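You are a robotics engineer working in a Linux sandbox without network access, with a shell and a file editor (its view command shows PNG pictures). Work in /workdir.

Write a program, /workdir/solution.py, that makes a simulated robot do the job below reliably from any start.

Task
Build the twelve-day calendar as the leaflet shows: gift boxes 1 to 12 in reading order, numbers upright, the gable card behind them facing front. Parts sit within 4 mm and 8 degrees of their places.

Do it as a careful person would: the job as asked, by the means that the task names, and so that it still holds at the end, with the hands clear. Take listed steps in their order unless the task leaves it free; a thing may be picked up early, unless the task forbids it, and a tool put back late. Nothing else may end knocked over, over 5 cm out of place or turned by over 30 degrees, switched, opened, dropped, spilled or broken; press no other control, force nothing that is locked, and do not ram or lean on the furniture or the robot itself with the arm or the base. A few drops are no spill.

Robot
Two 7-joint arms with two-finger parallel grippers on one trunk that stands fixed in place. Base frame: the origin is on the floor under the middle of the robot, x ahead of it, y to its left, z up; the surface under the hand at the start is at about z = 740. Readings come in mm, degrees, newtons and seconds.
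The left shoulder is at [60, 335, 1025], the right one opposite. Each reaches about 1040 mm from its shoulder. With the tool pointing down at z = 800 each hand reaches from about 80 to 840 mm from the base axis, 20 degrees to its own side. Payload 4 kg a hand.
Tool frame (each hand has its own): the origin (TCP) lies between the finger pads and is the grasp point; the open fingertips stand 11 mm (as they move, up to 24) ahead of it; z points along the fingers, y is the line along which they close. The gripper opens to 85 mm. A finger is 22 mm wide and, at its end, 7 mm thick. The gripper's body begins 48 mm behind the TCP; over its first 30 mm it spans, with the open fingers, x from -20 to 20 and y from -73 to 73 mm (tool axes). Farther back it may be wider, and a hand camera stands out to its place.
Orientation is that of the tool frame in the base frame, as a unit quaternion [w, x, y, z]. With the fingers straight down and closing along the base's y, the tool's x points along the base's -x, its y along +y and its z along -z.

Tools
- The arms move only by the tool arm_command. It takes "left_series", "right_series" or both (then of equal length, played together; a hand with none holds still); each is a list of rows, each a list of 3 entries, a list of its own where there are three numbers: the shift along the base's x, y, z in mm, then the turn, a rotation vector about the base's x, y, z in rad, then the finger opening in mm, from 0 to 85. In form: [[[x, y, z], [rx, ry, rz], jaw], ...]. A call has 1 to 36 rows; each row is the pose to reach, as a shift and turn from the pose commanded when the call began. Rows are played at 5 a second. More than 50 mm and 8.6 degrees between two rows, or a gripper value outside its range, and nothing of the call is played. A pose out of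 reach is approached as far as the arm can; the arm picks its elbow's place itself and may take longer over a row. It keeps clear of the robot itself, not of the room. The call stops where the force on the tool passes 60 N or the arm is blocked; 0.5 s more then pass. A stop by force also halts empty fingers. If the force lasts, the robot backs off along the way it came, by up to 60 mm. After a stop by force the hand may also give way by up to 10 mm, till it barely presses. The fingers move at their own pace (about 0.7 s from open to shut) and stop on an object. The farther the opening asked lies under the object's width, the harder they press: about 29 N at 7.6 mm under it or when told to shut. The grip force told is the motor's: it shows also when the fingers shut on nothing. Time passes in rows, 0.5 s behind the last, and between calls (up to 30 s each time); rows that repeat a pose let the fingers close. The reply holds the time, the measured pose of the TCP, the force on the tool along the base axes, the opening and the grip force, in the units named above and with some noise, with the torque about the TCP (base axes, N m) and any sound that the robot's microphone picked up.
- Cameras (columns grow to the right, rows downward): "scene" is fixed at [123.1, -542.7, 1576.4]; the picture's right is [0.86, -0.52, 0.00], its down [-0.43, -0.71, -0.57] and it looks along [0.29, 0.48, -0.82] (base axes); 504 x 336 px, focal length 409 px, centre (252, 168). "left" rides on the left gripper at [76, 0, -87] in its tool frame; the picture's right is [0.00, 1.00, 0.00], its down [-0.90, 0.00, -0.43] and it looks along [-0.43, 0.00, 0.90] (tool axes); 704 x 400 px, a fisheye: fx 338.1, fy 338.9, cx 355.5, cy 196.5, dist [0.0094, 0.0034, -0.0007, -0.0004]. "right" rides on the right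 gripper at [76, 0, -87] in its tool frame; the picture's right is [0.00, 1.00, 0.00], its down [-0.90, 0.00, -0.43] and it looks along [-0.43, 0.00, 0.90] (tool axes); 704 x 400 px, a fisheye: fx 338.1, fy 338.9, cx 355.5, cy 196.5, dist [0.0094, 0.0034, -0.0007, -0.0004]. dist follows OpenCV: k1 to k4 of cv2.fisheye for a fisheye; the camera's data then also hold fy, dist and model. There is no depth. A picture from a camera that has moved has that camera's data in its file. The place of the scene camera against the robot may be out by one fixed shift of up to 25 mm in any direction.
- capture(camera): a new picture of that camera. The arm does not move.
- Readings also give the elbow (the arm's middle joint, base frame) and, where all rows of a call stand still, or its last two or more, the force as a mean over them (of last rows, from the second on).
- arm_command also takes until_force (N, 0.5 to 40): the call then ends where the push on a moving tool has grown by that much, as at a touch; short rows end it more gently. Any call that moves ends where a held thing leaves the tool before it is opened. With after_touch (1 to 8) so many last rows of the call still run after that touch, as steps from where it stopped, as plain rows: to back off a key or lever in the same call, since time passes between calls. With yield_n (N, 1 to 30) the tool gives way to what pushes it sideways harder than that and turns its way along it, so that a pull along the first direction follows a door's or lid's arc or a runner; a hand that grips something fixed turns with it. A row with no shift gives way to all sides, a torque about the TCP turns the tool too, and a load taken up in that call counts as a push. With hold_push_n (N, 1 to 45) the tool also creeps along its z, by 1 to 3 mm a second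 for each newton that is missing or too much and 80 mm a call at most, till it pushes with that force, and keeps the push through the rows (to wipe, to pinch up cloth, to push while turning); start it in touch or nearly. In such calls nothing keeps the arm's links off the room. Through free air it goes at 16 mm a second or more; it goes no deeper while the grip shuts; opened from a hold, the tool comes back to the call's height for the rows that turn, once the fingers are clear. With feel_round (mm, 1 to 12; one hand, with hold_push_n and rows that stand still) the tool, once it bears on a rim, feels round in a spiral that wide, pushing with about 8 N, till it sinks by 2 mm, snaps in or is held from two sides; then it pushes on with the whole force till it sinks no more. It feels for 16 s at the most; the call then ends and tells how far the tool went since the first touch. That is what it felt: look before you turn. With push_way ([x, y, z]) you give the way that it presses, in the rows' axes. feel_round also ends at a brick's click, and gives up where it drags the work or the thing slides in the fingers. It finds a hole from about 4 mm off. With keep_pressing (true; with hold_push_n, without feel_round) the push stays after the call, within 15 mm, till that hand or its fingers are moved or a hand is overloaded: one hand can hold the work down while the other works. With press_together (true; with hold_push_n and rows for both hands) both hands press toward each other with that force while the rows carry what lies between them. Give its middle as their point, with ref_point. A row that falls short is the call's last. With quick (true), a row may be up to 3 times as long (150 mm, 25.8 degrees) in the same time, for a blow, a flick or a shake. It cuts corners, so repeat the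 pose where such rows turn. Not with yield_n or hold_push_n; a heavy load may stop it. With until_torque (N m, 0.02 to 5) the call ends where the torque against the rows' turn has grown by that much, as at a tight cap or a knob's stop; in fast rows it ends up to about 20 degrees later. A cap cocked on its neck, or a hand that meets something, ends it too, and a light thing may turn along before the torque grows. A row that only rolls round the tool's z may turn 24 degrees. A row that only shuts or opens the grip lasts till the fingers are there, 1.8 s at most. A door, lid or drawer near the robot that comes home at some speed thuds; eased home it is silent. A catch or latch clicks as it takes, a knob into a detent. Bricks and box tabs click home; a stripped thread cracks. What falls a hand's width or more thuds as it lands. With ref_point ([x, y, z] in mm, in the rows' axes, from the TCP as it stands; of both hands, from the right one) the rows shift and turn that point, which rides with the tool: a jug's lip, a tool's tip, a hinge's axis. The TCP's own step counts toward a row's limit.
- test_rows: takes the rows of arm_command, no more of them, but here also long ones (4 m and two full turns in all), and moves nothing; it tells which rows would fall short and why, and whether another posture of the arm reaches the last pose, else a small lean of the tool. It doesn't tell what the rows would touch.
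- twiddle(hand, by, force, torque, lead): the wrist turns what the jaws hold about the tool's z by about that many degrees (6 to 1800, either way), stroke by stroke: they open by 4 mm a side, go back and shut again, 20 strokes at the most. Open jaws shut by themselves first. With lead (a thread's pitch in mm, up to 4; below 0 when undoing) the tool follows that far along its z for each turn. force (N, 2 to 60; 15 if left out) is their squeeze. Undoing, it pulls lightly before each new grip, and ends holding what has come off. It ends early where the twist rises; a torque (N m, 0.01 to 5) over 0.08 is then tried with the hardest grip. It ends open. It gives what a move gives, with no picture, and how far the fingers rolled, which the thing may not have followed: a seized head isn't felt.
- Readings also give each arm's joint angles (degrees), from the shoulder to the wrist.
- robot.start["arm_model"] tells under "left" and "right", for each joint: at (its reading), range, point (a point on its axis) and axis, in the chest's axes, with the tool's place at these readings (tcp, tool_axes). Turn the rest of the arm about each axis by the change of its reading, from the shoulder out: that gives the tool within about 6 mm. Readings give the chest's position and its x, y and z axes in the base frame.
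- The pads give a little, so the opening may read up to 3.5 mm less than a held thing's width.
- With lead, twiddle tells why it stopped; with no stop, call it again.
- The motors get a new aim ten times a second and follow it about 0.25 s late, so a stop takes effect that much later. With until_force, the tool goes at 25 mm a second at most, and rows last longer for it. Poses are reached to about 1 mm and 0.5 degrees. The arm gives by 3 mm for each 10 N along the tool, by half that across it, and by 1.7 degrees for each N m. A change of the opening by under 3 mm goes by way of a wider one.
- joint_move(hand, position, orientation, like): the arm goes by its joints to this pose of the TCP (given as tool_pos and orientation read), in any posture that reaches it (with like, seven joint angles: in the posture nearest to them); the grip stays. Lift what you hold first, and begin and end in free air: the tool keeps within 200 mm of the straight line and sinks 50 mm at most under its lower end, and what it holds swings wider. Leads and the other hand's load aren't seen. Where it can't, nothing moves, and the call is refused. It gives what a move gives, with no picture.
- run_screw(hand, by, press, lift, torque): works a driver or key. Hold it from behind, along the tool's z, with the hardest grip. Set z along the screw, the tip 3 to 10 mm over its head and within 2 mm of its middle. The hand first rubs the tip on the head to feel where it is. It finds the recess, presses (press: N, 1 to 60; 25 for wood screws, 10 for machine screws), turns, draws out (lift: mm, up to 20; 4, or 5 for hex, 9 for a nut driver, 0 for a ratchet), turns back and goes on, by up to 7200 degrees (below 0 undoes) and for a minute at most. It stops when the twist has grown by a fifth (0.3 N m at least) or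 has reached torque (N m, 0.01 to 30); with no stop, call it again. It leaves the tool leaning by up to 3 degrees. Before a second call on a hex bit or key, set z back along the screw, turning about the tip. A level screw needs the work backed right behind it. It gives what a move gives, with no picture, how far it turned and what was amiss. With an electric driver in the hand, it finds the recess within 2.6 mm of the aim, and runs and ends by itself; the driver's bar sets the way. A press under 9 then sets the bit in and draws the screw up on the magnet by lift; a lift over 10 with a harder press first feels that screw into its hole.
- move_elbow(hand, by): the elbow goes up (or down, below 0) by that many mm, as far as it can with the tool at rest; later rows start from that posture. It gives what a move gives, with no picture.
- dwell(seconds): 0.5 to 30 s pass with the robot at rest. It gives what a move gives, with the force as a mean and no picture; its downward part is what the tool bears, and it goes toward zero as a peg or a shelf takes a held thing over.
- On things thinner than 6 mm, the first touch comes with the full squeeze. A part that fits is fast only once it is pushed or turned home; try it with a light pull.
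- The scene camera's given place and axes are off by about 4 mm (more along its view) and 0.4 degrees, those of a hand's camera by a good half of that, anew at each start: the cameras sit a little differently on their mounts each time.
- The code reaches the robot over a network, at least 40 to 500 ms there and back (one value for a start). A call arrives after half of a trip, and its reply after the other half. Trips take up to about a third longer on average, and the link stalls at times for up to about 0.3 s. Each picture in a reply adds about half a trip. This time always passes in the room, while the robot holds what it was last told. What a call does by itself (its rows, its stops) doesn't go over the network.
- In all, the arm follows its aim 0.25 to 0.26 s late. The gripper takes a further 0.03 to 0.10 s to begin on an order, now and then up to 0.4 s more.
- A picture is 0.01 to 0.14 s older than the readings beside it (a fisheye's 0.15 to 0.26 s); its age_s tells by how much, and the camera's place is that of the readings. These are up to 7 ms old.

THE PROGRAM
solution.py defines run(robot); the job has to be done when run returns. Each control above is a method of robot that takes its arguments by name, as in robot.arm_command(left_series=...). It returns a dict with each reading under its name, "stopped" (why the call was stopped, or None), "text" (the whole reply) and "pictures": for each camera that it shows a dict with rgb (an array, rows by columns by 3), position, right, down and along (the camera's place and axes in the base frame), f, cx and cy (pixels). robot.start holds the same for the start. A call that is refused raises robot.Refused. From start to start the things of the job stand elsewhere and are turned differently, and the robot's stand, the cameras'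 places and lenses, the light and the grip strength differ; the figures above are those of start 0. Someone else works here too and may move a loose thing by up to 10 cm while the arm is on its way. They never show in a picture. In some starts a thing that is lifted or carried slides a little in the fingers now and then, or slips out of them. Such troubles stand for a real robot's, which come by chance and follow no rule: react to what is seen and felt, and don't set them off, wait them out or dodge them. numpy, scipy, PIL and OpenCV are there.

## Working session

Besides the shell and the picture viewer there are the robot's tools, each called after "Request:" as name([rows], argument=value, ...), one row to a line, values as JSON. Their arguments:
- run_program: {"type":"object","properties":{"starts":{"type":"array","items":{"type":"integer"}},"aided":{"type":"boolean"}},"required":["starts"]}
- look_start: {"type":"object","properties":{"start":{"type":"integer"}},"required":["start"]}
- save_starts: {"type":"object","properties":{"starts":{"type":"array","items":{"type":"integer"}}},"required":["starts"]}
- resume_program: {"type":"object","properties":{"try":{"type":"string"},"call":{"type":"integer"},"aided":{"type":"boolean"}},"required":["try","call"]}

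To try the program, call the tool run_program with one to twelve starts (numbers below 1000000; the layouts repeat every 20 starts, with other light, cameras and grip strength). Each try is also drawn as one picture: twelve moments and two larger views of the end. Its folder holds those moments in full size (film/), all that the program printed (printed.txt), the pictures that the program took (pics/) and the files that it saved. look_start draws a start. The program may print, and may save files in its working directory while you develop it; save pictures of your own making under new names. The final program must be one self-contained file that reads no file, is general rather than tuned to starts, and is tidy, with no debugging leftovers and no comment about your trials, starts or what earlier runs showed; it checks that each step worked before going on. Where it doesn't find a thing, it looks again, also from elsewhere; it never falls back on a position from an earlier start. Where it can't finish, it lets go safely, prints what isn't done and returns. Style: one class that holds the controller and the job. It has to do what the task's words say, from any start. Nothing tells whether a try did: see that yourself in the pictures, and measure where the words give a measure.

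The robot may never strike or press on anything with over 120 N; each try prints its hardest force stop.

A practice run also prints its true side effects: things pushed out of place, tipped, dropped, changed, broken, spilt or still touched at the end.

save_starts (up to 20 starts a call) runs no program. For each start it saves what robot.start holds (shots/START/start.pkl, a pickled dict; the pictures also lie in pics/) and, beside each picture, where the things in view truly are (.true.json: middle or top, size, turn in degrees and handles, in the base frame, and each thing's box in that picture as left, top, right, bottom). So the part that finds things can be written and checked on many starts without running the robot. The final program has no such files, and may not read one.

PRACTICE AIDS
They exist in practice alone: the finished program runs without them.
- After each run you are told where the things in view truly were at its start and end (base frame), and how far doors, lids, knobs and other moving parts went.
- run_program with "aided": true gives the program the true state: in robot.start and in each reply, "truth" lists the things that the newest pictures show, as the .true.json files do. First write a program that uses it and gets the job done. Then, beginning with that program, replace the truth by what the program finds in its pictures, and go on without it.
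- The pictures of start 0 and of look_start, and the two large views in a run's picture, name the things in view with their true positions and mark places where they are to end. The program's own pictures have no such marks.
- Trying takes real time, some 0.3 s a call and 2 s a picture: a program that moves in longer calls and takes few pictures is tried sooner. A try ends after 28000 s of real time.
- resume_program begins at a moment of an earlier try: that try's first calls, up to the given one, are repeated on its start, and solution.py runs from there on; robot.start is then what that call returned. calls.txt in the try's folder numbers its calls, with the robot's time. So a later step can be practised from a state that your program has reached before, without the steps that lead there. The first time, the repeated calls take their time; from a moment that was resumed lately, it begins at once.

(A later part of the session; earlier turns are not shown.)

```bash
cd /workdir; cat src/c_move.py; sed -n 84,125p src/b_see.py
```

```text
    # ------------------------------------------------------------------ motion

    @staticmethod
    def stretch(hand, where):
        """The distance from the shoulder to the wrist."""
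        return np.linalg.norm(placed(where, (0, 0, WRIST)) - SHOULDER[hand])

    @staticmethod
    def bearing(hand, point):
        """The yaw at which the wrist is in the middle of its range."""
        dx, dy = point[:2] - SHOULDER[hand][:2]
        return 180. + np.degrees(np.arctan2(dy, dx))

    def twist(self, hand, where):
        """How far the wrist is turned from the middle of its range."""
        return wrap(coords(where)[3] - self.bearing(hand, where[:3, 3]))

    def strain(self, hand, where, rise):
        """The cost of taking a hand to a pose from that far above it."""
        twist = abs(self.twist(hand, where))
        if self.stretch(hand, pose(z=rise) @ where) > ARM_REACH or twist > WRIST_TURN:
            return np.inf
        return max(twist - 110, 0) ** 2 / 100

    @staticmethod
    def within_reach(hand, where):
        """The pose, shifted level until the arm reaches it with its elbow ahead of the shoulder."""
        where = where.copy()
        for _ in range(200):
            wrist = placed(where, (0, 0, WRIST)) - SHOULDER[hand]
            cramped = np.linalg.norm(wrist - (0, 0, UPPER_ARM)) < FOREARM
            if not cramped and np.linalg.norm(wrist) <= ARM_REACH:
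                break
            where[:2, 3] += (2 if cramped else -2) * wrist[:2] / np.linalg.norm(wrist[:2])
        return where

    def hand_room(self, heights, where, opening):
        """How far a hand at a pose stays above the things on a height map, give or take a mm."""
        half, parts = opening / 2, [HAND_BODY]
        for back in range(0, 100, 8):
            xs = np.linspace(-1, 1, 7) * np.interp(back, (38, 50), (13, 22))
            outer = np.interp(back, (0, 20, 38, 50, 88), (*(half + np.array([8, 11, 24, 32])), 73))
            ys = np.linspace(half * (back < 45), outer, 3 + back // 8)
            parts.append(grid(xs, np.r_[ys, -ys], (back - self.tip(opening),)))
        return self.clearance(heights, placed(where, np.vstack(parts))).min() + 1

    def move(self, hand, *targets, jaw=None, step=40., touch=None, rest=1):
        """Takes a hand through some poses; False if a touch or a blockage ended the move."""
        if jaw is not None:
            self.jaw[hand] = float(jaw)
        path, last = [], self.aim[hand]
        for target in targets:
            a, b = coords(last), coords(target)
            for end, where in ((a, last), (b, target)):
                end[3] = self.bearing(hand, end) + self.twist(hand, where)
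            yaw, pitch, roll = np.abs(b - a)[3:]
            count = int(np.ceil(max(np.linalg.norm((b - a)[:3]) / step,
                                    np.hypot(yaw + roll, pitch) / 8, 1)))
            path += [pose(*(a + (b - a) * (k + 1) / count)) for k in range(count)]
            last = target
        path += [last] * rest
        for first in range(0, len(path), 36):
            base, part = self.aim[hand], path[first:first + 36]
            rows = [[(p[:3, 3] - base[:3, 3]).tolist(),
                     Rotation.from_matrix(p[:3, :3] @ base[:3, :3].T).as_rotvec().tolist(),
                     self.jaw[hand]] for p in part]
            guard = {'until_force': touch} if touch else {}
            self.state = self.robot.arm_command(**{hand + '_series': rows}, **guard)
            if self.load:
                self.last_held = self.hand_pose(self.load.hand)[:3, 3]
                if self.state[self.load.hand + '_grip_width'] < max(self.load.width - 7, 1):
                    print('Trouble: a part has slipped out of the fingers.')
                    self.load = None
            if self.state['stopped']:
                self.aim[hand] = self.hand_pose(hand)
                return False
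            self.aim[hand] = part[-1]
        error = offset(last, self.hand_pose(hand))
        arrived = np.linalg.norm(error[:3]) < 8 and np.linalg.norm(error[3:]) < 4
        self.aim[hand] = last @ pose(*(error / 2 if arrived else error))
        return arrived

    def spiral(self, hand, goal, held, top, bottom, radius, touch=8):
        """Lowers a held part on a narrow spiral, which lets it find an opening.

        Gives the height over its goal at which it came to rest.
        """
        path = [pose(radius * np.cos(k * np.pi / 3), radius * np.sin(k * np.pi / 3), z)
                for k, z in enumerate(np.arange(top, bottom, -.5))] + [pose(z=bottom)]
        grip = np.linalg.inv(held)
        self.move(hand, *(goal @ p @ grip for p in path), step=8, touch=touch, rest=3)
        return offset(goal, self.hand_pose(hand) @ held)[2]

    def lower(self, hand, goal, held, bottom, touch):
        """Lowers a held part straight until it touches; gives its height over its goal."""
        self.move(hand, goal @ pose(z=bottom) @ np.linalg.inv(held), step=3.5, touch=touch)
        return offset(goal, self.hand_pose(hand) @ held)[2]

    def press(self, hand, top, force=9):
        """Presses shut fingertips on a top at a pose; gives how far above it they came to rest."""
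        def cost(option):
            where = top @ pose(0, 0, 0, *option) @ pose(0, 3.5, self.tip(0))
            return (2 * abs(option[1]) + min(self.strain(hand, where, 30), 1000)
                    + abs(self.twist(hand, where) - self.twist(hand, self.aim[hand])) / 20)

        turn, lean = min(product((45, 135, 225, 315), (0, 10, -10, 20, -20)), key=cost)
        tips = np.linalg.inv(pose(0, 0, 9 * np.sin(np.radians(abs(lean))), turn, lean)
                             @ pose(0, 3.5, self.tip(0)))
        above = top @ pose(z=32) @ np.linalg.inv(tips)
        self.travel(hand, above, self.aim[hand][2, 3], jaw=0)
        height = self.lower(hand, top, tips, -7, force)
        self.move(hand, above, rest=0)
        return height

    def set_jaw(self, hand, opening):
        """Opens or shuts the fingers where they are; gives the width that they then have."""
        self.jaw[hand] = float(opening)
        self.state = self.robot.arm_command(
            **{hand + '_series': [[[0., 0., 0.], [0., 0., 0.], self.jaw[hand]]] * 3})
        return self.state[hand + '_grip_width']

    def release(self, hand, opening, rise):
        self.set_jaw(hand, opening)
        self.load = None
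        self.move(hand, pose(z=rise) @ self.aim[hand], step=15, rest=0)

    def grasp(self, hand, source, grip, width, corners):
        """Shuts the fingers on a part and makes it the load; False if they find no such width."""
        if not max(width - 4.5, 1) < self.set_jaw(hand, max(width - 13, 0)) < width + 2.5:
            return False
        here = self.hand_pose(hand)
        miss = offset(source @ grip, here) * [1, 0, 1, 0, 1, 0]
        self.load = SimpleNamespace(hand=hand, home=here, held=np.linalg.inv(grip @ pose(*miss)),
                                    width=width, corners=corners)
        return True

    @staticmethod
    def approach(where):
        """The pose from which open fingers slide down over a part to a grip."""
        closing = where[:3, 1]
        return pose(*(28 * (np.eye(3)[2] - closing[2] * closing))) @ where

    def take(self, hand, source, grip, width, opening, corners):
        """Grips a part and lifts it a little; False if the fingers miss it."""
        self.use(hand)
        at = source @ grip
        above = self.approach(at)
        if self.travel(hand, above, 915, jaw=opening) and self.move(hand, above):
            self.move(hand, at, step=5, touch=4)
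            deep_enough = offset(at, self.hand_pose(hand))[2] < 6
            if deep_enough and self.grasp(hand, source, grip, width, corners):
                self.move(hand, pose(z=22) @ self.aim[hand], step=8, rest=0)
                return True
            self.set_jaw(hand, opening)
            self.move(hand, above)
        self.misses.append(at[:3, 3])
        return False

    def put_down(self):
        """Sets whatever is held down at its home: where it came from, unless it got another."""
        load = self.load
        if load:
            raised = self.within_reach(load.hand, pose(z=40) @ self.aim[load.hand])
            self.move(load.hand, raised, step=5)
            if not self.travel(load.hand, pose(z=30) @ load.home, 930):
                self.park(load.hand)
                self.travel(load.hand, pose(z=30) @ load.home, 930)
        if self.load:
            self.move(load.hand, pose(z=-5) @ load.home, step=3.5, touch=5)
            self.release(load.hand, min(load.width + 12, 85), 40)

    def hand_over(self, meeting, grip, width):
        """Holds the load out at a pose for the other hand to grip; True if that hand has it."""
        load = self.load
        giver, taker = load.hand, OTHER[load.hand]
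        self.travel(giver, meeting @ np.linalg.inv(load.held), 930)
        where = self.hand_pose(giver) @ load.held
        at = where @ grip
        taken = False
        if (self.load and self.travel(taker, at @ pose(z=60), 1000, jaw=width + 18)
                and self.move(taker, at @ pose(z=25)) and self.move(taker, at, step=5, touch=4)
                and self.load):
            # The giver eases its grip, since two full grips together can crush a part.
            self.set_jaw(giver, self.state[giver + '_grip_width'] - 2.5)
            taken = self.grasp(taker, where, grip, width, load.corners)
        self.active = giver if taken else taker
        self.set_jaw(self.active, min(load.width + 14, 85) if taken else width + 18)
        self.move(self.active, self.aim[self.active] @ pose(z=60), step=10)
        self.use(taker if taken else giver)
        if not taken:
            self.put_down()
        return bool(self.load)

    @staticmethod
    def at_height(where, z):
        where = where.copy()
        where[2, 3] = z
        return where

    def travel(self, hand, target, height=CRUISE, jaw=None):
        """Goes up to a height, across, and down to the target; backs off if it is stopped."""
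        here = self.aim[hand]
        up, over = (self.within_reach(hand, self.at_height(p, max(height, p[2, 3])))
                    for p in (here, target))
        if here[2, 3] < height - 1 and not self.move(hand, up, rest=0):
            return False
        if self.move(hand, *[over] * int(target[2, 3] < height - 1), target, jaw=jaw):
            return True
        self.move(hand, self.within_reach(hand, pose(z=15) @ self.aim[hand]))
        return False

    def use(self, hand):
        """Makes room for one hand, or for none, by parking the one in use."""
        if self.active not in (None, hand):
            self.park(self.active)
        self.active = hand

    def park(self, hand):
        self.travel(hand, pose(430, SHOULDER[hand][1], 1030, 180), 960)
        self.take_posture(hand)

    def take_posture(self, hand):
        """Folds an arm back by its joints, with the elbow up and the wrist in mid range."""
        with suppress(self.robot.Refused):
            self.state = self.robot.joint_move(hand=hand, position=PARK[hand],
                                               orientation=[0, 1, 0, 0], like=PARK_JOINTS)
            self.aim[hand] = self.hand_pose(hand)

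    def viewpoint(self, hand, point, distance, yaw, pitch, slant):
        """The hand's pose that puts its camera that far above a point, seen at a slant."""
        back = placed(pose(yaw=yaw), (-distance * np.tan(np.radians(slant)), 0, distance))
        return self.within_reach(hand, pose(*(point + back), yaw, pitch) @ pose(*-CAMERA))

    def look(self, hand, point, distance, yaw=180., pitch=8., slant=12., jaw=85):
        self.use(hand)
        self.travel(hand, self.viewpoint(hand, point, distance, yaw, pitch, slant), jaw=jaw)
        return self.shoot(hand)

    def glances(self, hand, point, jaw=62):
        """Pictures of a point: from where the hand is, then from around it, past any glare."""
        yield self.shoot(hand)
        above = pose(*point[:2], max(CRUISE + 20, point[2] + 110), coords(self.aim[hand])[3])
        for shift in ((70, 0), (10, 75), (10, -75)):
            self.travel(hand, self.within_reach(hand, above @ pose(*shift)), jaw=jaw)
            yield self.shoot(hand)

    def sweep(self, near):
        """Pictures of the whole table, one after another, beginning near a point."""
        points = grid((380, 580), (-420, -200, 20, 240, 420), (MAT_Z,))
        for point in sorted(points, key=lambda p: np.linalg.norm(p - near)):
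            yield self.look(nearer_hand(point), point, 340)

    def circle(self, point, distance, heights):
        """Slanted pictures of a point from four sides."""
        hand = nearer_hand(point)
        point = np.r_[point[:2], MAT_Z + 28]
        views = []
        for turn in (-135, -45, 45, 135):
            for slant in (33, 20, 5):
                angles = self.bearing(hand, point) + turn, -6, slant
                lower = self.viewpoint(hand, point, distance - 10, *angles)
                if self.hand_room(heights, lower, 85) > 0:
                    views.append(self.look(hand, point, distance, *angles))
                    break
        self.park(hand)
        return views


    @staticmethod
    def likeness(colours, material):
        """How much each colour looks like a material, from 0 to 1."""
        red, green, blue = np.moveaxis(np.log(colours + 4.), -1, 0)
        if material == 'blue':
            return np.clip((np.minimum(blue - green, blue - red - .08) - .1) / .1, 0, 1)
        if material in ('pale', 'dark'):
            return np.minimum(red, np.minimum(green, blue)) / (.3 if material == 'pale' else -.3)
        if material == 'red':
            return np.clip((red - green - .4) / .25, 0, 1)
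        return np.clip((red - blue - .14) / .14, 0, 1)

    @staticmethod
    def floor_plan(centre, half, step, height):
        """Points of a level raster, x along the columns and y along the rows."""
        xs = centre[0] + np.arange(-half[0], half[0] + step / 2, step)
        ys = centre[1] + np.arange(-half[1], half[1] + step / 2, step)
        return np.stack(np.broadcast_arrays(xs[None, :], ys[:, None], height), -1)

    def search(self, views, material, height, inside, outside, step=3.):
        """The level pose at which a pattern of a material fits best, and its score (at most 1)."""
        plan = self.floor_plan((520, 0), (360, 600), step, height)
        total, count = np.zeros(plan.shape[:2]), np.zeros(plan.shape[:2])
        for view in views:
            colours, seen = self.colours(view, plan)
            weight = seen / np.linalg.norm(plan - view.eye[:3, 3], axis=-1) ** 6
            total += weight * (self.likeness(colours, material) - .5)
            count += weight
        evidence = cv2.GaussianBlur((total / (count + 1e-30)).astype(np.float32), (0, 0), .7)
        half = int(np.linalg.norm(outside, axis=1).max() / step) + 2
        best = (-1., None)
        for yaw in range(0, 360, 3):
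            kernel = np.zeros((2 * half + 1,) * 2, np.float32)
            for points, sign in ((inside, 1.), (outside, -1.)):
                cells = (placed(pose(yaw=yaw), points)[:, :2] / step).round().astype(int) + half
                np.add.at(kernel, (cells[:, 1], cells[:, 0]), sign / len(points))
            response = cv2.filter2D(evidence, -1, kernel, borderType=cv2.BORDER_CONSTANT)
            _, score, _, (column, row) = cv2.minMaxLoc(response)
            if score > best[0]:
                best = (score, pose(*plan[row, column], yaw))
        return best[1], best[0]
```

```bash
cd /workdir; cat dev/off.py; cat mk.sh; cat dev/drop.py; ls dev; ls runs/044_start152; cat runs/044_start152/printed.txt; sed -n 312,350p runs/044_start152/calls.txt | cut -c1-200
```

```text
import sys, pickle, json, time, cv2, numpy as np, types, glob
sys.path.insert(0,'/workdir/dev')
from mont import mont
np.set_printoptions(suppress=True,linewidth=200,precision=2)
src=''.join(open(f).read() for f in sorted(glob.glob('/workdir/src/*.py')))
open('/tmp/core.py','w').write(src); sys.path.insert(0,'/tmp')
from core import *
def shot(s):
    d=pickle.load(open(f'/workdir/shots/{s}/start.pkl','rb'))
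    c=Calendar(types.SimpleNamespace(start=d))
    T=json.load(open(f'/workdir/shots/{s}/pics/000_scene.true.json'))['things']
    return c,[c.view_of(h,d['pictures'][h]) for h in HANDS],T
def logged(run,c=None):
    L=pickle.load(open(f'/workdir/runs/{run}/log.pkl','rb'))
    c=c or Calendar(types.SimpleNamespace(start=list(L.values())[0]['last']))
    def get(n):
        e=L[n]; c.state=e['last']; p=dict(e['pic']); p['rgb']=cv2.imread(f'/workdir/runs/{run}/{n}.png')[:,:,::-1].copy()
        if 'mount' in e: c.mount=e['mount']; c.white=dict(e['white'])
        return c.view_of(e['hand'],p)
    return c,get,L
def img(v,mask=True):
    im=np.clip(v.rgb,0,255).astype(np.uint8)[:,:,::-1].copy()
    if mask:
        cs,_=cv2.findContours(v.free,cv2.RETR_LIST,cv2.CHAIN_APPROX_NONE); cv2.drawContours(im,cs,-1,(0,255,0),1)
    return im
def draw(c,v,im,where,corners,col=(0,0,255),k=1):
    W=placed(where,corners); ring=c.outline(v,W)
    for a,b in zip(ring,np.roll(ring,-1)):
        uv=(c.project(v,W[a]+np.linspace(0,1,15)[:,None]*(W[b]-W[a]))+.5)*k-.5
        cv2.polylines(im,[(uv*16).astype(np.int32)],False,col,1,cv2.LINE_AA,4)
#!/bin/bash
cd /workdir; cat src/*.py dev/harness.py > solution.py; python3 -m py_compile solution.py

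# ---------------------------------------------------------------- DEV: forced drops
_dropped = set(); _rng = None
def _force_drop(self, what, hand, target, z, opening):
    global _rng
    if _rng is None: _rng = np.random.default_rng(int(abs(self.frame[:2, 3]).sum() * 1000) % 2 ** 31)
    self.move(hand, self.within_reach(hand, self.at_height(self.aim[hand], z)), rest=0)
    robot = self.robot; outer = self
    class R:
        def arm_command(s, **k):
            rows = k[hand + '_series']; n = len(rows)
            at = int(_rng.integers(0, max(n - 1, 1)))
            rows = (rows + [rows[-1]] * 4)[:at + 5]
            rows = [[r[0], r[1], opening if at <= i else r[2]] for i, r in enumerate(rows)]
            outer.note('FORCED DROP', what, 'row', at, 'of', n)
            rep = robot.arm_command(**{hand + '_series': rows}); rep['stopped'] = 'forced'
            return rep
    self.robot = R()
    self.move(hand, self.within_reach(hand, self.at_height(target, z)))
    self.robot = robot; self.load = None; self.last_held = self.hand_pose(hand)[:3, 3]
    self.move(hand, self.within_reach(hand, pose(z=15) @ self.aim[hand]))
    _dropped.add(what); _G.fresh = what
_aim_box = Calendar.aim_box
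def _aim_box_dropping(self, number, hand, held, *a, **k):
    if number not in _dropped and number in _DROP and (not a or a[0] is None):
        target = self.frame @ self.cell(number) @ pose(z=BOX_HOVER) @ np.linalg.inv(held)
        return _force_drop(self, number, hand, target, self.carry_height(hand, target, held), 55.)
    return _aim_box(self, number, hand, held, *a, **k)
Calendar.aim_box = _aim_box_dropping
_set_plate = Calendar.set_plate
def _set_plate_noting(self, slot, place):
    _G.slot = slot
    return _set_plate(self, slot, place)
Calendar.set_plate = _set_plate_noting
_aim_plate = Calendar.aim_plate
def _aim_plate_dropping(self, hand, kind, held, place):
    what = 's%d' % _G.slot
    if what not in _dropped and what in _DROP:
        target = self.frame @ place @ pose(z=DEPTH + 20) @ np.linalg.inv(held)
        height = MAT_Z + (70 if kind == 'card' else 130) - placed(held, PLATE[kind].corners)[:, 2].min()
        return _force_drop(self, what, hand, target, height, 12.)
    return _aim_plate(self, hand, kind, held, place)
Calendar.aim_plate = _aim_plate_dropping
base.py
cases.py
collect.py
collect2.py
drop.py
e1.py
e2.py
e_v.py
ed.py
ex.sh
fullpics.py
harness.py
hunt.py
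il.sh
ins.sh
lastpics.py
mkexp.py
mont.py
odd.py
off.py
pcases.py
rec.py
sheet.py
slip.py
solution_v9.py
src_v10
src_v2
src_v3
src_v4
src_v5
src_v6
src_v7
src_v8
src_v9
t1.py
t10.py
t11.py
t12.py
t13.py
t14.py
t15.py
t16.py
t17.py
t18.py
t19.py
t2.py
t20.py
t21.py
t22.py
t23.py
t24.py
t25.py
t26.py
t27.py
t28.py
t3.py
t4.py
t5.py
t6.py
t7.py
t8.py
t9.py
vis.py
x_boxes.py
x_ins.py
x_miss.py
x_plates.py
calls.txt
film
film.png
pics
printed.txt
solution.py
Trouble: a part has slipped out of the fingers.
Trouble: the gable card is not to be found.
The calendar is built.
312 597.0 s arm_command
313 600.4 s arm_command
314 602.1 s joint_move
315 604.6 s arm_command
316 604.9 s capture
317 608.7 s arm_command
318 609.8 s arm_command
319 612.0 s arm_command
320 613.7 s arm_command
321 615.0 s arm_command
322 615.9 s arm_command
323 618.1 s arm_command
324 619.2 s arm_command
325 622.5 s arm_command
326 622.8 s capture
327 627.8 s arm_command
328 628.0 s capture
329 631.5 s arm_command
330 631.7 s capture
331 635.1 s arm_command
332 635.4 s capture
333 638.8 s arm_command
334 639.0 s capture
335 643.0 s arm_command
336 645.3 s joint_move
337 653.6 s arm_command
338 653.8 s capture
339 657.2 s arm_command
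340 657.4 s capture
341 660.9 s arm_command
342 661.2 s capture
343 664.6 s arm_command
344 664.8 s capture
345 666.1 s arm_command
346 670.2 s arm_command
347 672.5 s joint_move
348 679.8 s arm_command
349 680.1 s capture
350 682.4 s arm_command
```

```bash
cd /workdir; cat dev/harness.py; cat dev/ex.sh dev/mkexp.py; cat dev/pcases.py; cat dev/t27.py dev/t28.py; ls runs/044_start152/pics | sed -n 100,150p; cat runs/044_start152/pics/328_*.json; grep -l "card" runs/*/printed.txt | head -40
```

```text
# ---------------------------------------------------------------- DEV HARNESS
import pickle as _pickle, traceback as _tb, time as _time, sys as _sys, inspect as _inspect
np.set_printoptions(suppress=True, linewidth=220, precision=2)
_out = open('out.txt', 'w'); _log = {}; _G = SimpleNamespace(calls=0, truth=None)
def _fmt(a):
    if isinstance(a, np.ndarray):
        if a.shape == (4, 4): a = coords(a)
        return '[' + ' '.join('%.1f' % x for x in a.ravel()[:12]) + ']'
    if isinstance(a, (float, np.floating)): return '%.2f' % a
    if isinstance(a, dict): return '{' + ', '.join(f'{k}:{_fmt(v)}' for k, v in a.items()) + '}'
    if isinstance(a, (tuple, list)): return '(' + ' '.join(_fmt(x) for x in a) + ')'
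    if isinstance(a, SimpleNamespace): return '.'
    return str(a)[:150]
def _note(self, *a):
    print('#%d %.0fs' % (_G.calls, self.state['clock']), *[_fmt(x) for x in a], file=_out, flush=True)
Calendar.note = _note
class _Spy:
    def __init__(s, r): s.r = r; s.start = r.start; s.Refused = r.Refused; s.prev = None
    def __getattr__(s, n):
        f = getattr(s.r, n)
        def g(**k):
            _G.calls += 1
            rep = f(**k)
            if rep.get('truth'): _G.truth = rep['truth']
            if n not in ('capture', 'test_rows'):
                odd = [l for l in rep['text'].split('\n') if not l.startswith(('clock', 'left_', 'right_', 'chest', 'left joints', 'right joints')) and 'changed by as much' not in l]
                if odd: print('   !! #%d' % _G.calls, n, ' | '.join(odd)[:300], [rep[h + '_tool_pos'] for h in HANDS], file=_out, flush=True)
            return rep
        return g
_view_of = Calendar.view_of
def _logged_view(self, hand, picture):
    v = _view_of(self, hand, picture); name = 'p%03d' % _G.calls
    pic = dict(picture); rgb = pic.pop('rgb'); cv2.imwrite(name + '.png', rgb[:, :, ::-1])
    _log[name] = dict(pic=pic, hand=hand, truth=_G.truth, last={k: x for k, x in self.state.items() if k not in ('pictures', 'arm_model')},
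                      **copy.deepcopy({k: getattr(self, k) for k in ('mount', 'white', 'frame', 'rack', 'boxes', 'walls', 'seated', 'racked', 'work_area')}))
    _pickle.dump(_log, open('log.pkl', 'wb'))
    if _G.truth:
        if self.load: self.debug_truth(v, 'held')
        odd = [(t['name'], t['centre'], t['yaw'], t['tilt']) for t in _G.truth if t['tilt'] > 4]
        if odd and not (self.load): self.note('      L', odd)
    return v
Calendar.view_of = _logged_view
def _debug_truth(self, view, tag):
    T = _G.truth or []
    fr = [t for t in T if 'frame' in t['name']]
    tool = self.hand_pose(view.hand)
    near = sorted((t for t in T if 'frame' not in t['name']), key=lambda t: np.linalg.norm(np.array(t['centre']) - placed(tool, (0, 0, -30))))[:1]
    for t in near:
        F = pose(*fr[0]['centre'][:2], MAT_Z, fr[0]['yaw']) if fr else self.frame
        self.note('      T', tag, t['name'], 'in hand', placed(np.linalg.inv(tool), t['centre']), 'in frame', placed(np.linalg.inv(F), t['centre']), 'yaw', wrap(t['yaw'] - coords(F)[3]), 'tilt', t['tilt'], 'frame err', offset(F, self.frame)[[0, 1, 3]])
Calendar.debug_truth = _debug_truth
def _wrap(name, before=None, after=None):
    if not hasattr(Calendar, name): return
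    f = getattr(Calendar, name)
    def g(self, *a, **k):
        if before: self.note(name, *before(self, *a, **k))
        r = f(self, *a, **k)
        if after:
            x = after(self, r, _sys._getframe(1).f_code.co_name, *a, **k)
            if x is not None: self.note('  ' + name, *x)
        return r
    setattr(Calendar, name, g)
_wrap('fit_outline', after=lambda s, r, by, v, w, *a, **k: None if by in ('spot_boxes', 'calibrate') or by == 'see_held_box' and len(a[0]) == 1 else (by, offset(w, r[0]), r[1]))
_wrap('track_frame', after=lambda s, r, by, *a: None if r else ('FAILED', by))
_wrap('spiral', after=lambda s, r, by, h, g, held, *a, **k: (a, offset(g, s.hand_pose(h) @ held), 'F', np.array(s.state[h + '_contact_force']) @ g[:3, :3], '100T', 100 * np.array(s.state[h + '_torque']) @ g[:3, :3], 'STOP' if s.state['stopped'] else ''))
_wrap('lower', after=lambda s, r, by, h, g, held, *a, **k: (by, a, r))
_wrap('survey', after=lambda s, r, by: (s.frame, s.rack, s.mount, sorted(s.boxes)))
_wrap('pick_box', after=lambda s, r, by, n, h, g: (n, h, coords(g)[3:5], s.boxes.get(n), 'NONE' if r is None else r))
_wrap('see_box_at', after=lambda s, r, by, v, n, g: ('UNSEEN', n, s.read_lid(v, g, n)[0]) if r is None else None)
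for _n in ('search_box', 'search_rack', 'search_frame', 'overlook_frame', 'level_plate', 'stopover', 'set_box', 'set_plate', 'recover_box', 'recover_plate', 'put_down'):
    _wrap(_n, before=lambda s, *a, **k: a)
def _nearest(p):
    T = [t for t in _G.truth or [] if 'frame' not in t['name']]
    if not T: return ()
    t = min(T, key=lambda t: np.linalg.norm(np.array(t['centre']) - p))
    return ('TRUE', t['name'], 'err', p - np.array(t['centre']), 'tilt', t['tilt'], 'yaw', t['yaw'])
_wrap('hunt', after=lambda s, r, by, v, h, part, near, radius, *a: (len(v), radius, r[0], r[1], *_nearest(r[0][:3, 3])))
_wrap('label_side', after=lambda s, r, by, *a: (r, 'tilt', tilt(r)))
_wrap('locate_plate', after=lambda s, r, by, *a: (r, 'tilt', tilt(r)))
_wrap('take', after=lambda s, r, by, h, src, grip, w, o, c: (by, h, src @ grip, w, o, r, s.state[h + '_grip_width']) if by != 'pick_plate' or not r else None)
_wrap('grasp', after=lambda s, r, by, h, src, grip, w, c: (by, h, offset(src @ grip, s.hand_pose(h)), w, s.state[h + '_grip_width'], np.array(s.state[h + '_contact_force']), r) if by == 'hand_over' or not r or w not in (3, 43) else None)
_wrap('hand_over', after=lambda s, r, by, *a: (r, s.active))
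_wrap('stand_box', after=lambda s, r, by, *a: (r, 'tilt', tilt(r)))
_wrap('inspect', after=lambda s, r, by: (r,))
_run = run
def run(robot):
    t = _time.time()
    try: _run(_Spy(robot))
    except Exception: print(_tb.format_exc(), file=_out, flush=True); print('CRASH')
    print('real time %.0f s' % (_time.time() - t), file=_out, flush=True)
grep -v 's held\|s frame\|above\|T hover\| up \[' $1/out.txt | sed 's/^#[0-9]* [0-9]*s *//; s/ divider in hand/ h/; s/frame err.*//; s/\.00//' | cut -c1-150
# usage: mkexp.py run picture expfile  -> solution.py that restores the state logged at that picture and runs exp(c)
import sys,pickle,glob,numpy as np
run,n,f=sys.argv[1:4]
e=pickle.load(open(f'/workdir/runs/{run}/log.pkl','rb'))[n]
st={k:e[k] for k in e if k in('mount','white','frame','rack','boxes','walls','seated','racked','work_area')}
np.set_printoptions(precision=8,threshold=100000)
src=''.join(open(x).read() for x in sorted(glob.glob('/workdir/src/*.py')))
src+='\nfrom numpy import array,float32\nSTATE='+repr(st)+'\n'+open(f).read()
src+='''
def run(robot):
    c=Calendar(robot); c.__dict__.update(STATE); c.active=%r
    for h in HANDS:
        w=robot.start[h+'_grip_width']; c.jaw[h]=0. if w<5 else 30. if 38<w<45 and robot.start[h+'_grip_force']>5 else float(min(w,85))
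    exp(c)
'''%e['hand']
open('/workdir/solution.py','w').write(src+open('/workdir/dev/harness.py').read())
from off import *
import re,os
IDX={3:0,4:1,0:2,1:3,2:4,5:5}
def plate_cases(pat='016_*'):
    out=[]
    for r in sorted(glob.glob('/workdir/runs/'+pat)):
        for l in open(r+'/out.txt'):
            m=re.search(r'PLATECASE (\d+) \((.*?)\)',l)
            if m: out.append((os.path.basename(r),int(m[1]),['p%03d'%int(x) for x in m[2].split()]))
    return out
def load_pcase(run,slot,ps):
    c,get,L=logged(run); views=[get(p) for p in ps]; e=L[ps[0]]
    for k in ('frame','rack','boxes','walls','seated','racked','work_area'): setattr(c,k,copy.deepcopy(e[k]))
    T=[t for t in L[ps[2]]['truth'] if 'divider' in t['name'] or 'card' in t['name']]
    return c,views,T,T[IDX[slot]],L
def crop(c, v, im, p, r=80, rx=None):
    rx=rx or r
    u = c.project(v, np.array(p)).astype(int).clip(0, [703, 399]); im = cv2.copyMakeBorder(im, r, r, rx, rx, 0)
    return im[u[1]:u[1] + 2 * r, u[0]:u[0] + 2 * rx]
if __name__=='__main__':
    ims=[]
    cs=plate_cases(); print(len(cs))
    for run,slot,ps in cs[::5][:8]:
        c,views,T,t,L=load_pcase(run,slot,ps); print(run,slot,t)
        for v in views[:1]+views[3:6]: ims.append(crop(c,v,img(v,False),t['centre'],95,150))
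    mont(ims,'/workdir/view/m.png',4,1,1)
from pcases import *
import core
def cases():
    out=[]
    for r in sorted(glob.glob('/workdir/runs/02[1-6]_*')):
        if not os.path.exists(r+'/out.txt') or '023' in r or '025' in r: continue
        txt=open(r+'/out.txt').read().split('\n')
        for i,l in enumerate(txt):
            m=re.match(r'#(\d+) \d+s +recover_plate (\d)',l)
            if m: out.append((os.path.basename(r),int(m[1]),int(m[2])))
    return out
def one(a):
    run,call,slot=a
    c,get,L=logged(run); names=[k for k in L if int(k[1:])>call][:4]
    if len(names)<4: return None
    e=L[names[0]]
    for k in ('frame','rack','boxes','walls','seated','racked','work_area'): setattr(c,k,copy.deepcopy(e[k]))
    v=[get(p) for p in names]; H=c.relief(); kind=RACK_ORDER[slot]
    T=[t for t in L[names[2]]['truth'] if 'divider' in t['name'] or 'card' in t['name']]
    if len(T)<6: return None
    true=np.array(T[IDX[slot]]['centre']); near=np.mean([x.eye[:3,3] for x in v],0)
    res=[]
    for r in (200,450):
        w,s=c.hunt(v,H,PLATE_FIGURES[kind][0],near,r); res.append((int(np.linalg.norm(w[:3,3]-true)),round(float(s),2)))
    return run,call,slot,res
if __name__=='__main__':
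    from multiprocessing import Pool
    R=[r for r in Pool(2).map(one,cases(),1) if r]
    print(len(R),'bad200',sum(r[3][0][0]>35 for r in R),'bad450',sum(r[3][1][0]>35 for r in R))
    for r in R:
        if max(x[0] for x in r[3])>35: print(r)
from pcases import *
import core, inspect, textwrap
def one(a):
    expr,=a
    s=textwrap.dedent(inspect.getsource(Calendar.hunt)).replace('odds * 4 / min(len(views), 4)',expr)
    d={}; exec(s,core.__dict__,d); Calendar.hunt2=d['hunt']
    c,get,L=logged('026_start42'); e=L['p109']
    for k in ('frame','rack','boxes','walls','seated','racked','work_area'): setattr(c,k,copy.deepcopy(e[k]))
    H=c.relief(); part=PLATE_FIGURES['long'][0]; true=np.array([626,207,793.])
    names=[k for k in L if int(k[1:])>=109]; out=[]
    for ns in (names[:18],names[:4]+names[8:18],names[8:18]):
        v=[get(p) for p in ns]
        for r in (200,450):
            w,s=c.hunt2(v,H,part,np.array([600,60,800.]),r); out.append((len(v),r,int(np.linalg.norm(w[:3,3]-true)),round(float(s),2)))
    print(expr,out,flush=True)
from multiprocessing import Pool
Pool(2).map(one,[('odds * 4 / len(views)',),('odds * 2 / len(views) ** .5',),('odds * 2.8 / len(views) ** .75',),('odds * 4 / min(len(views), 4)',)],1)
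305_right.png
308_right.json
308_right.png
314_right.json
314_right.png
322_right.json
322_right.png
325_right.json
325_right.png
331_right.json
331_right.png
339_right.json
339_right.png
342_right.json
342_right.png
348_right.json
348_right.png
355_right.json
355_right.png
361_left.json
361_left.png
371_left.json
371_left.png
373_left.json
373_left.png
376_left.json
376_left.png
378_left.json
378_left.png
380_left.json
380_left.png
384_left.json
384_left.png
386_left.json
386_left.png
388_left.json
388_left.png
390_left.json
390_left.png
396_left.json
396_left.png
398_left.json
398_left.png
400_left.json
400_left.png
402_left.json
402_left.png
406_right.json
406_right.png
411_left.json
411_left.png
runs/003_start0/printed.txt
runs/013_start18/printed.txt
runs/014_start25/printed.txt
runs/014_start44/printed.txt
runs/014_start47/printed.txt
runs/015_start40/printed.txt
runs/015_start41/printed.txt
runs/015_start42/printed.txt
runs/015_start43/printed.txt
runs/015_start45/printed.txt
runs/015_start46/printed.txt
runs/015_start48/printed.txt
runs/015_start49/printed.txt
runs/015_start50/printed.txt
runs/015_start53/printed.txt
runs/015_start56/printed.txt
runs/015_start57/printed.txt
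runs/017_start110/printed.txt
runs/020_start21/printed.txt
runs/020_start24/printed.txt
runs/027_start76/printed.txt
runs/044_start152/printed.txtcat: 'runs/044_start152/pics/328_*.json': No such file or directory
```

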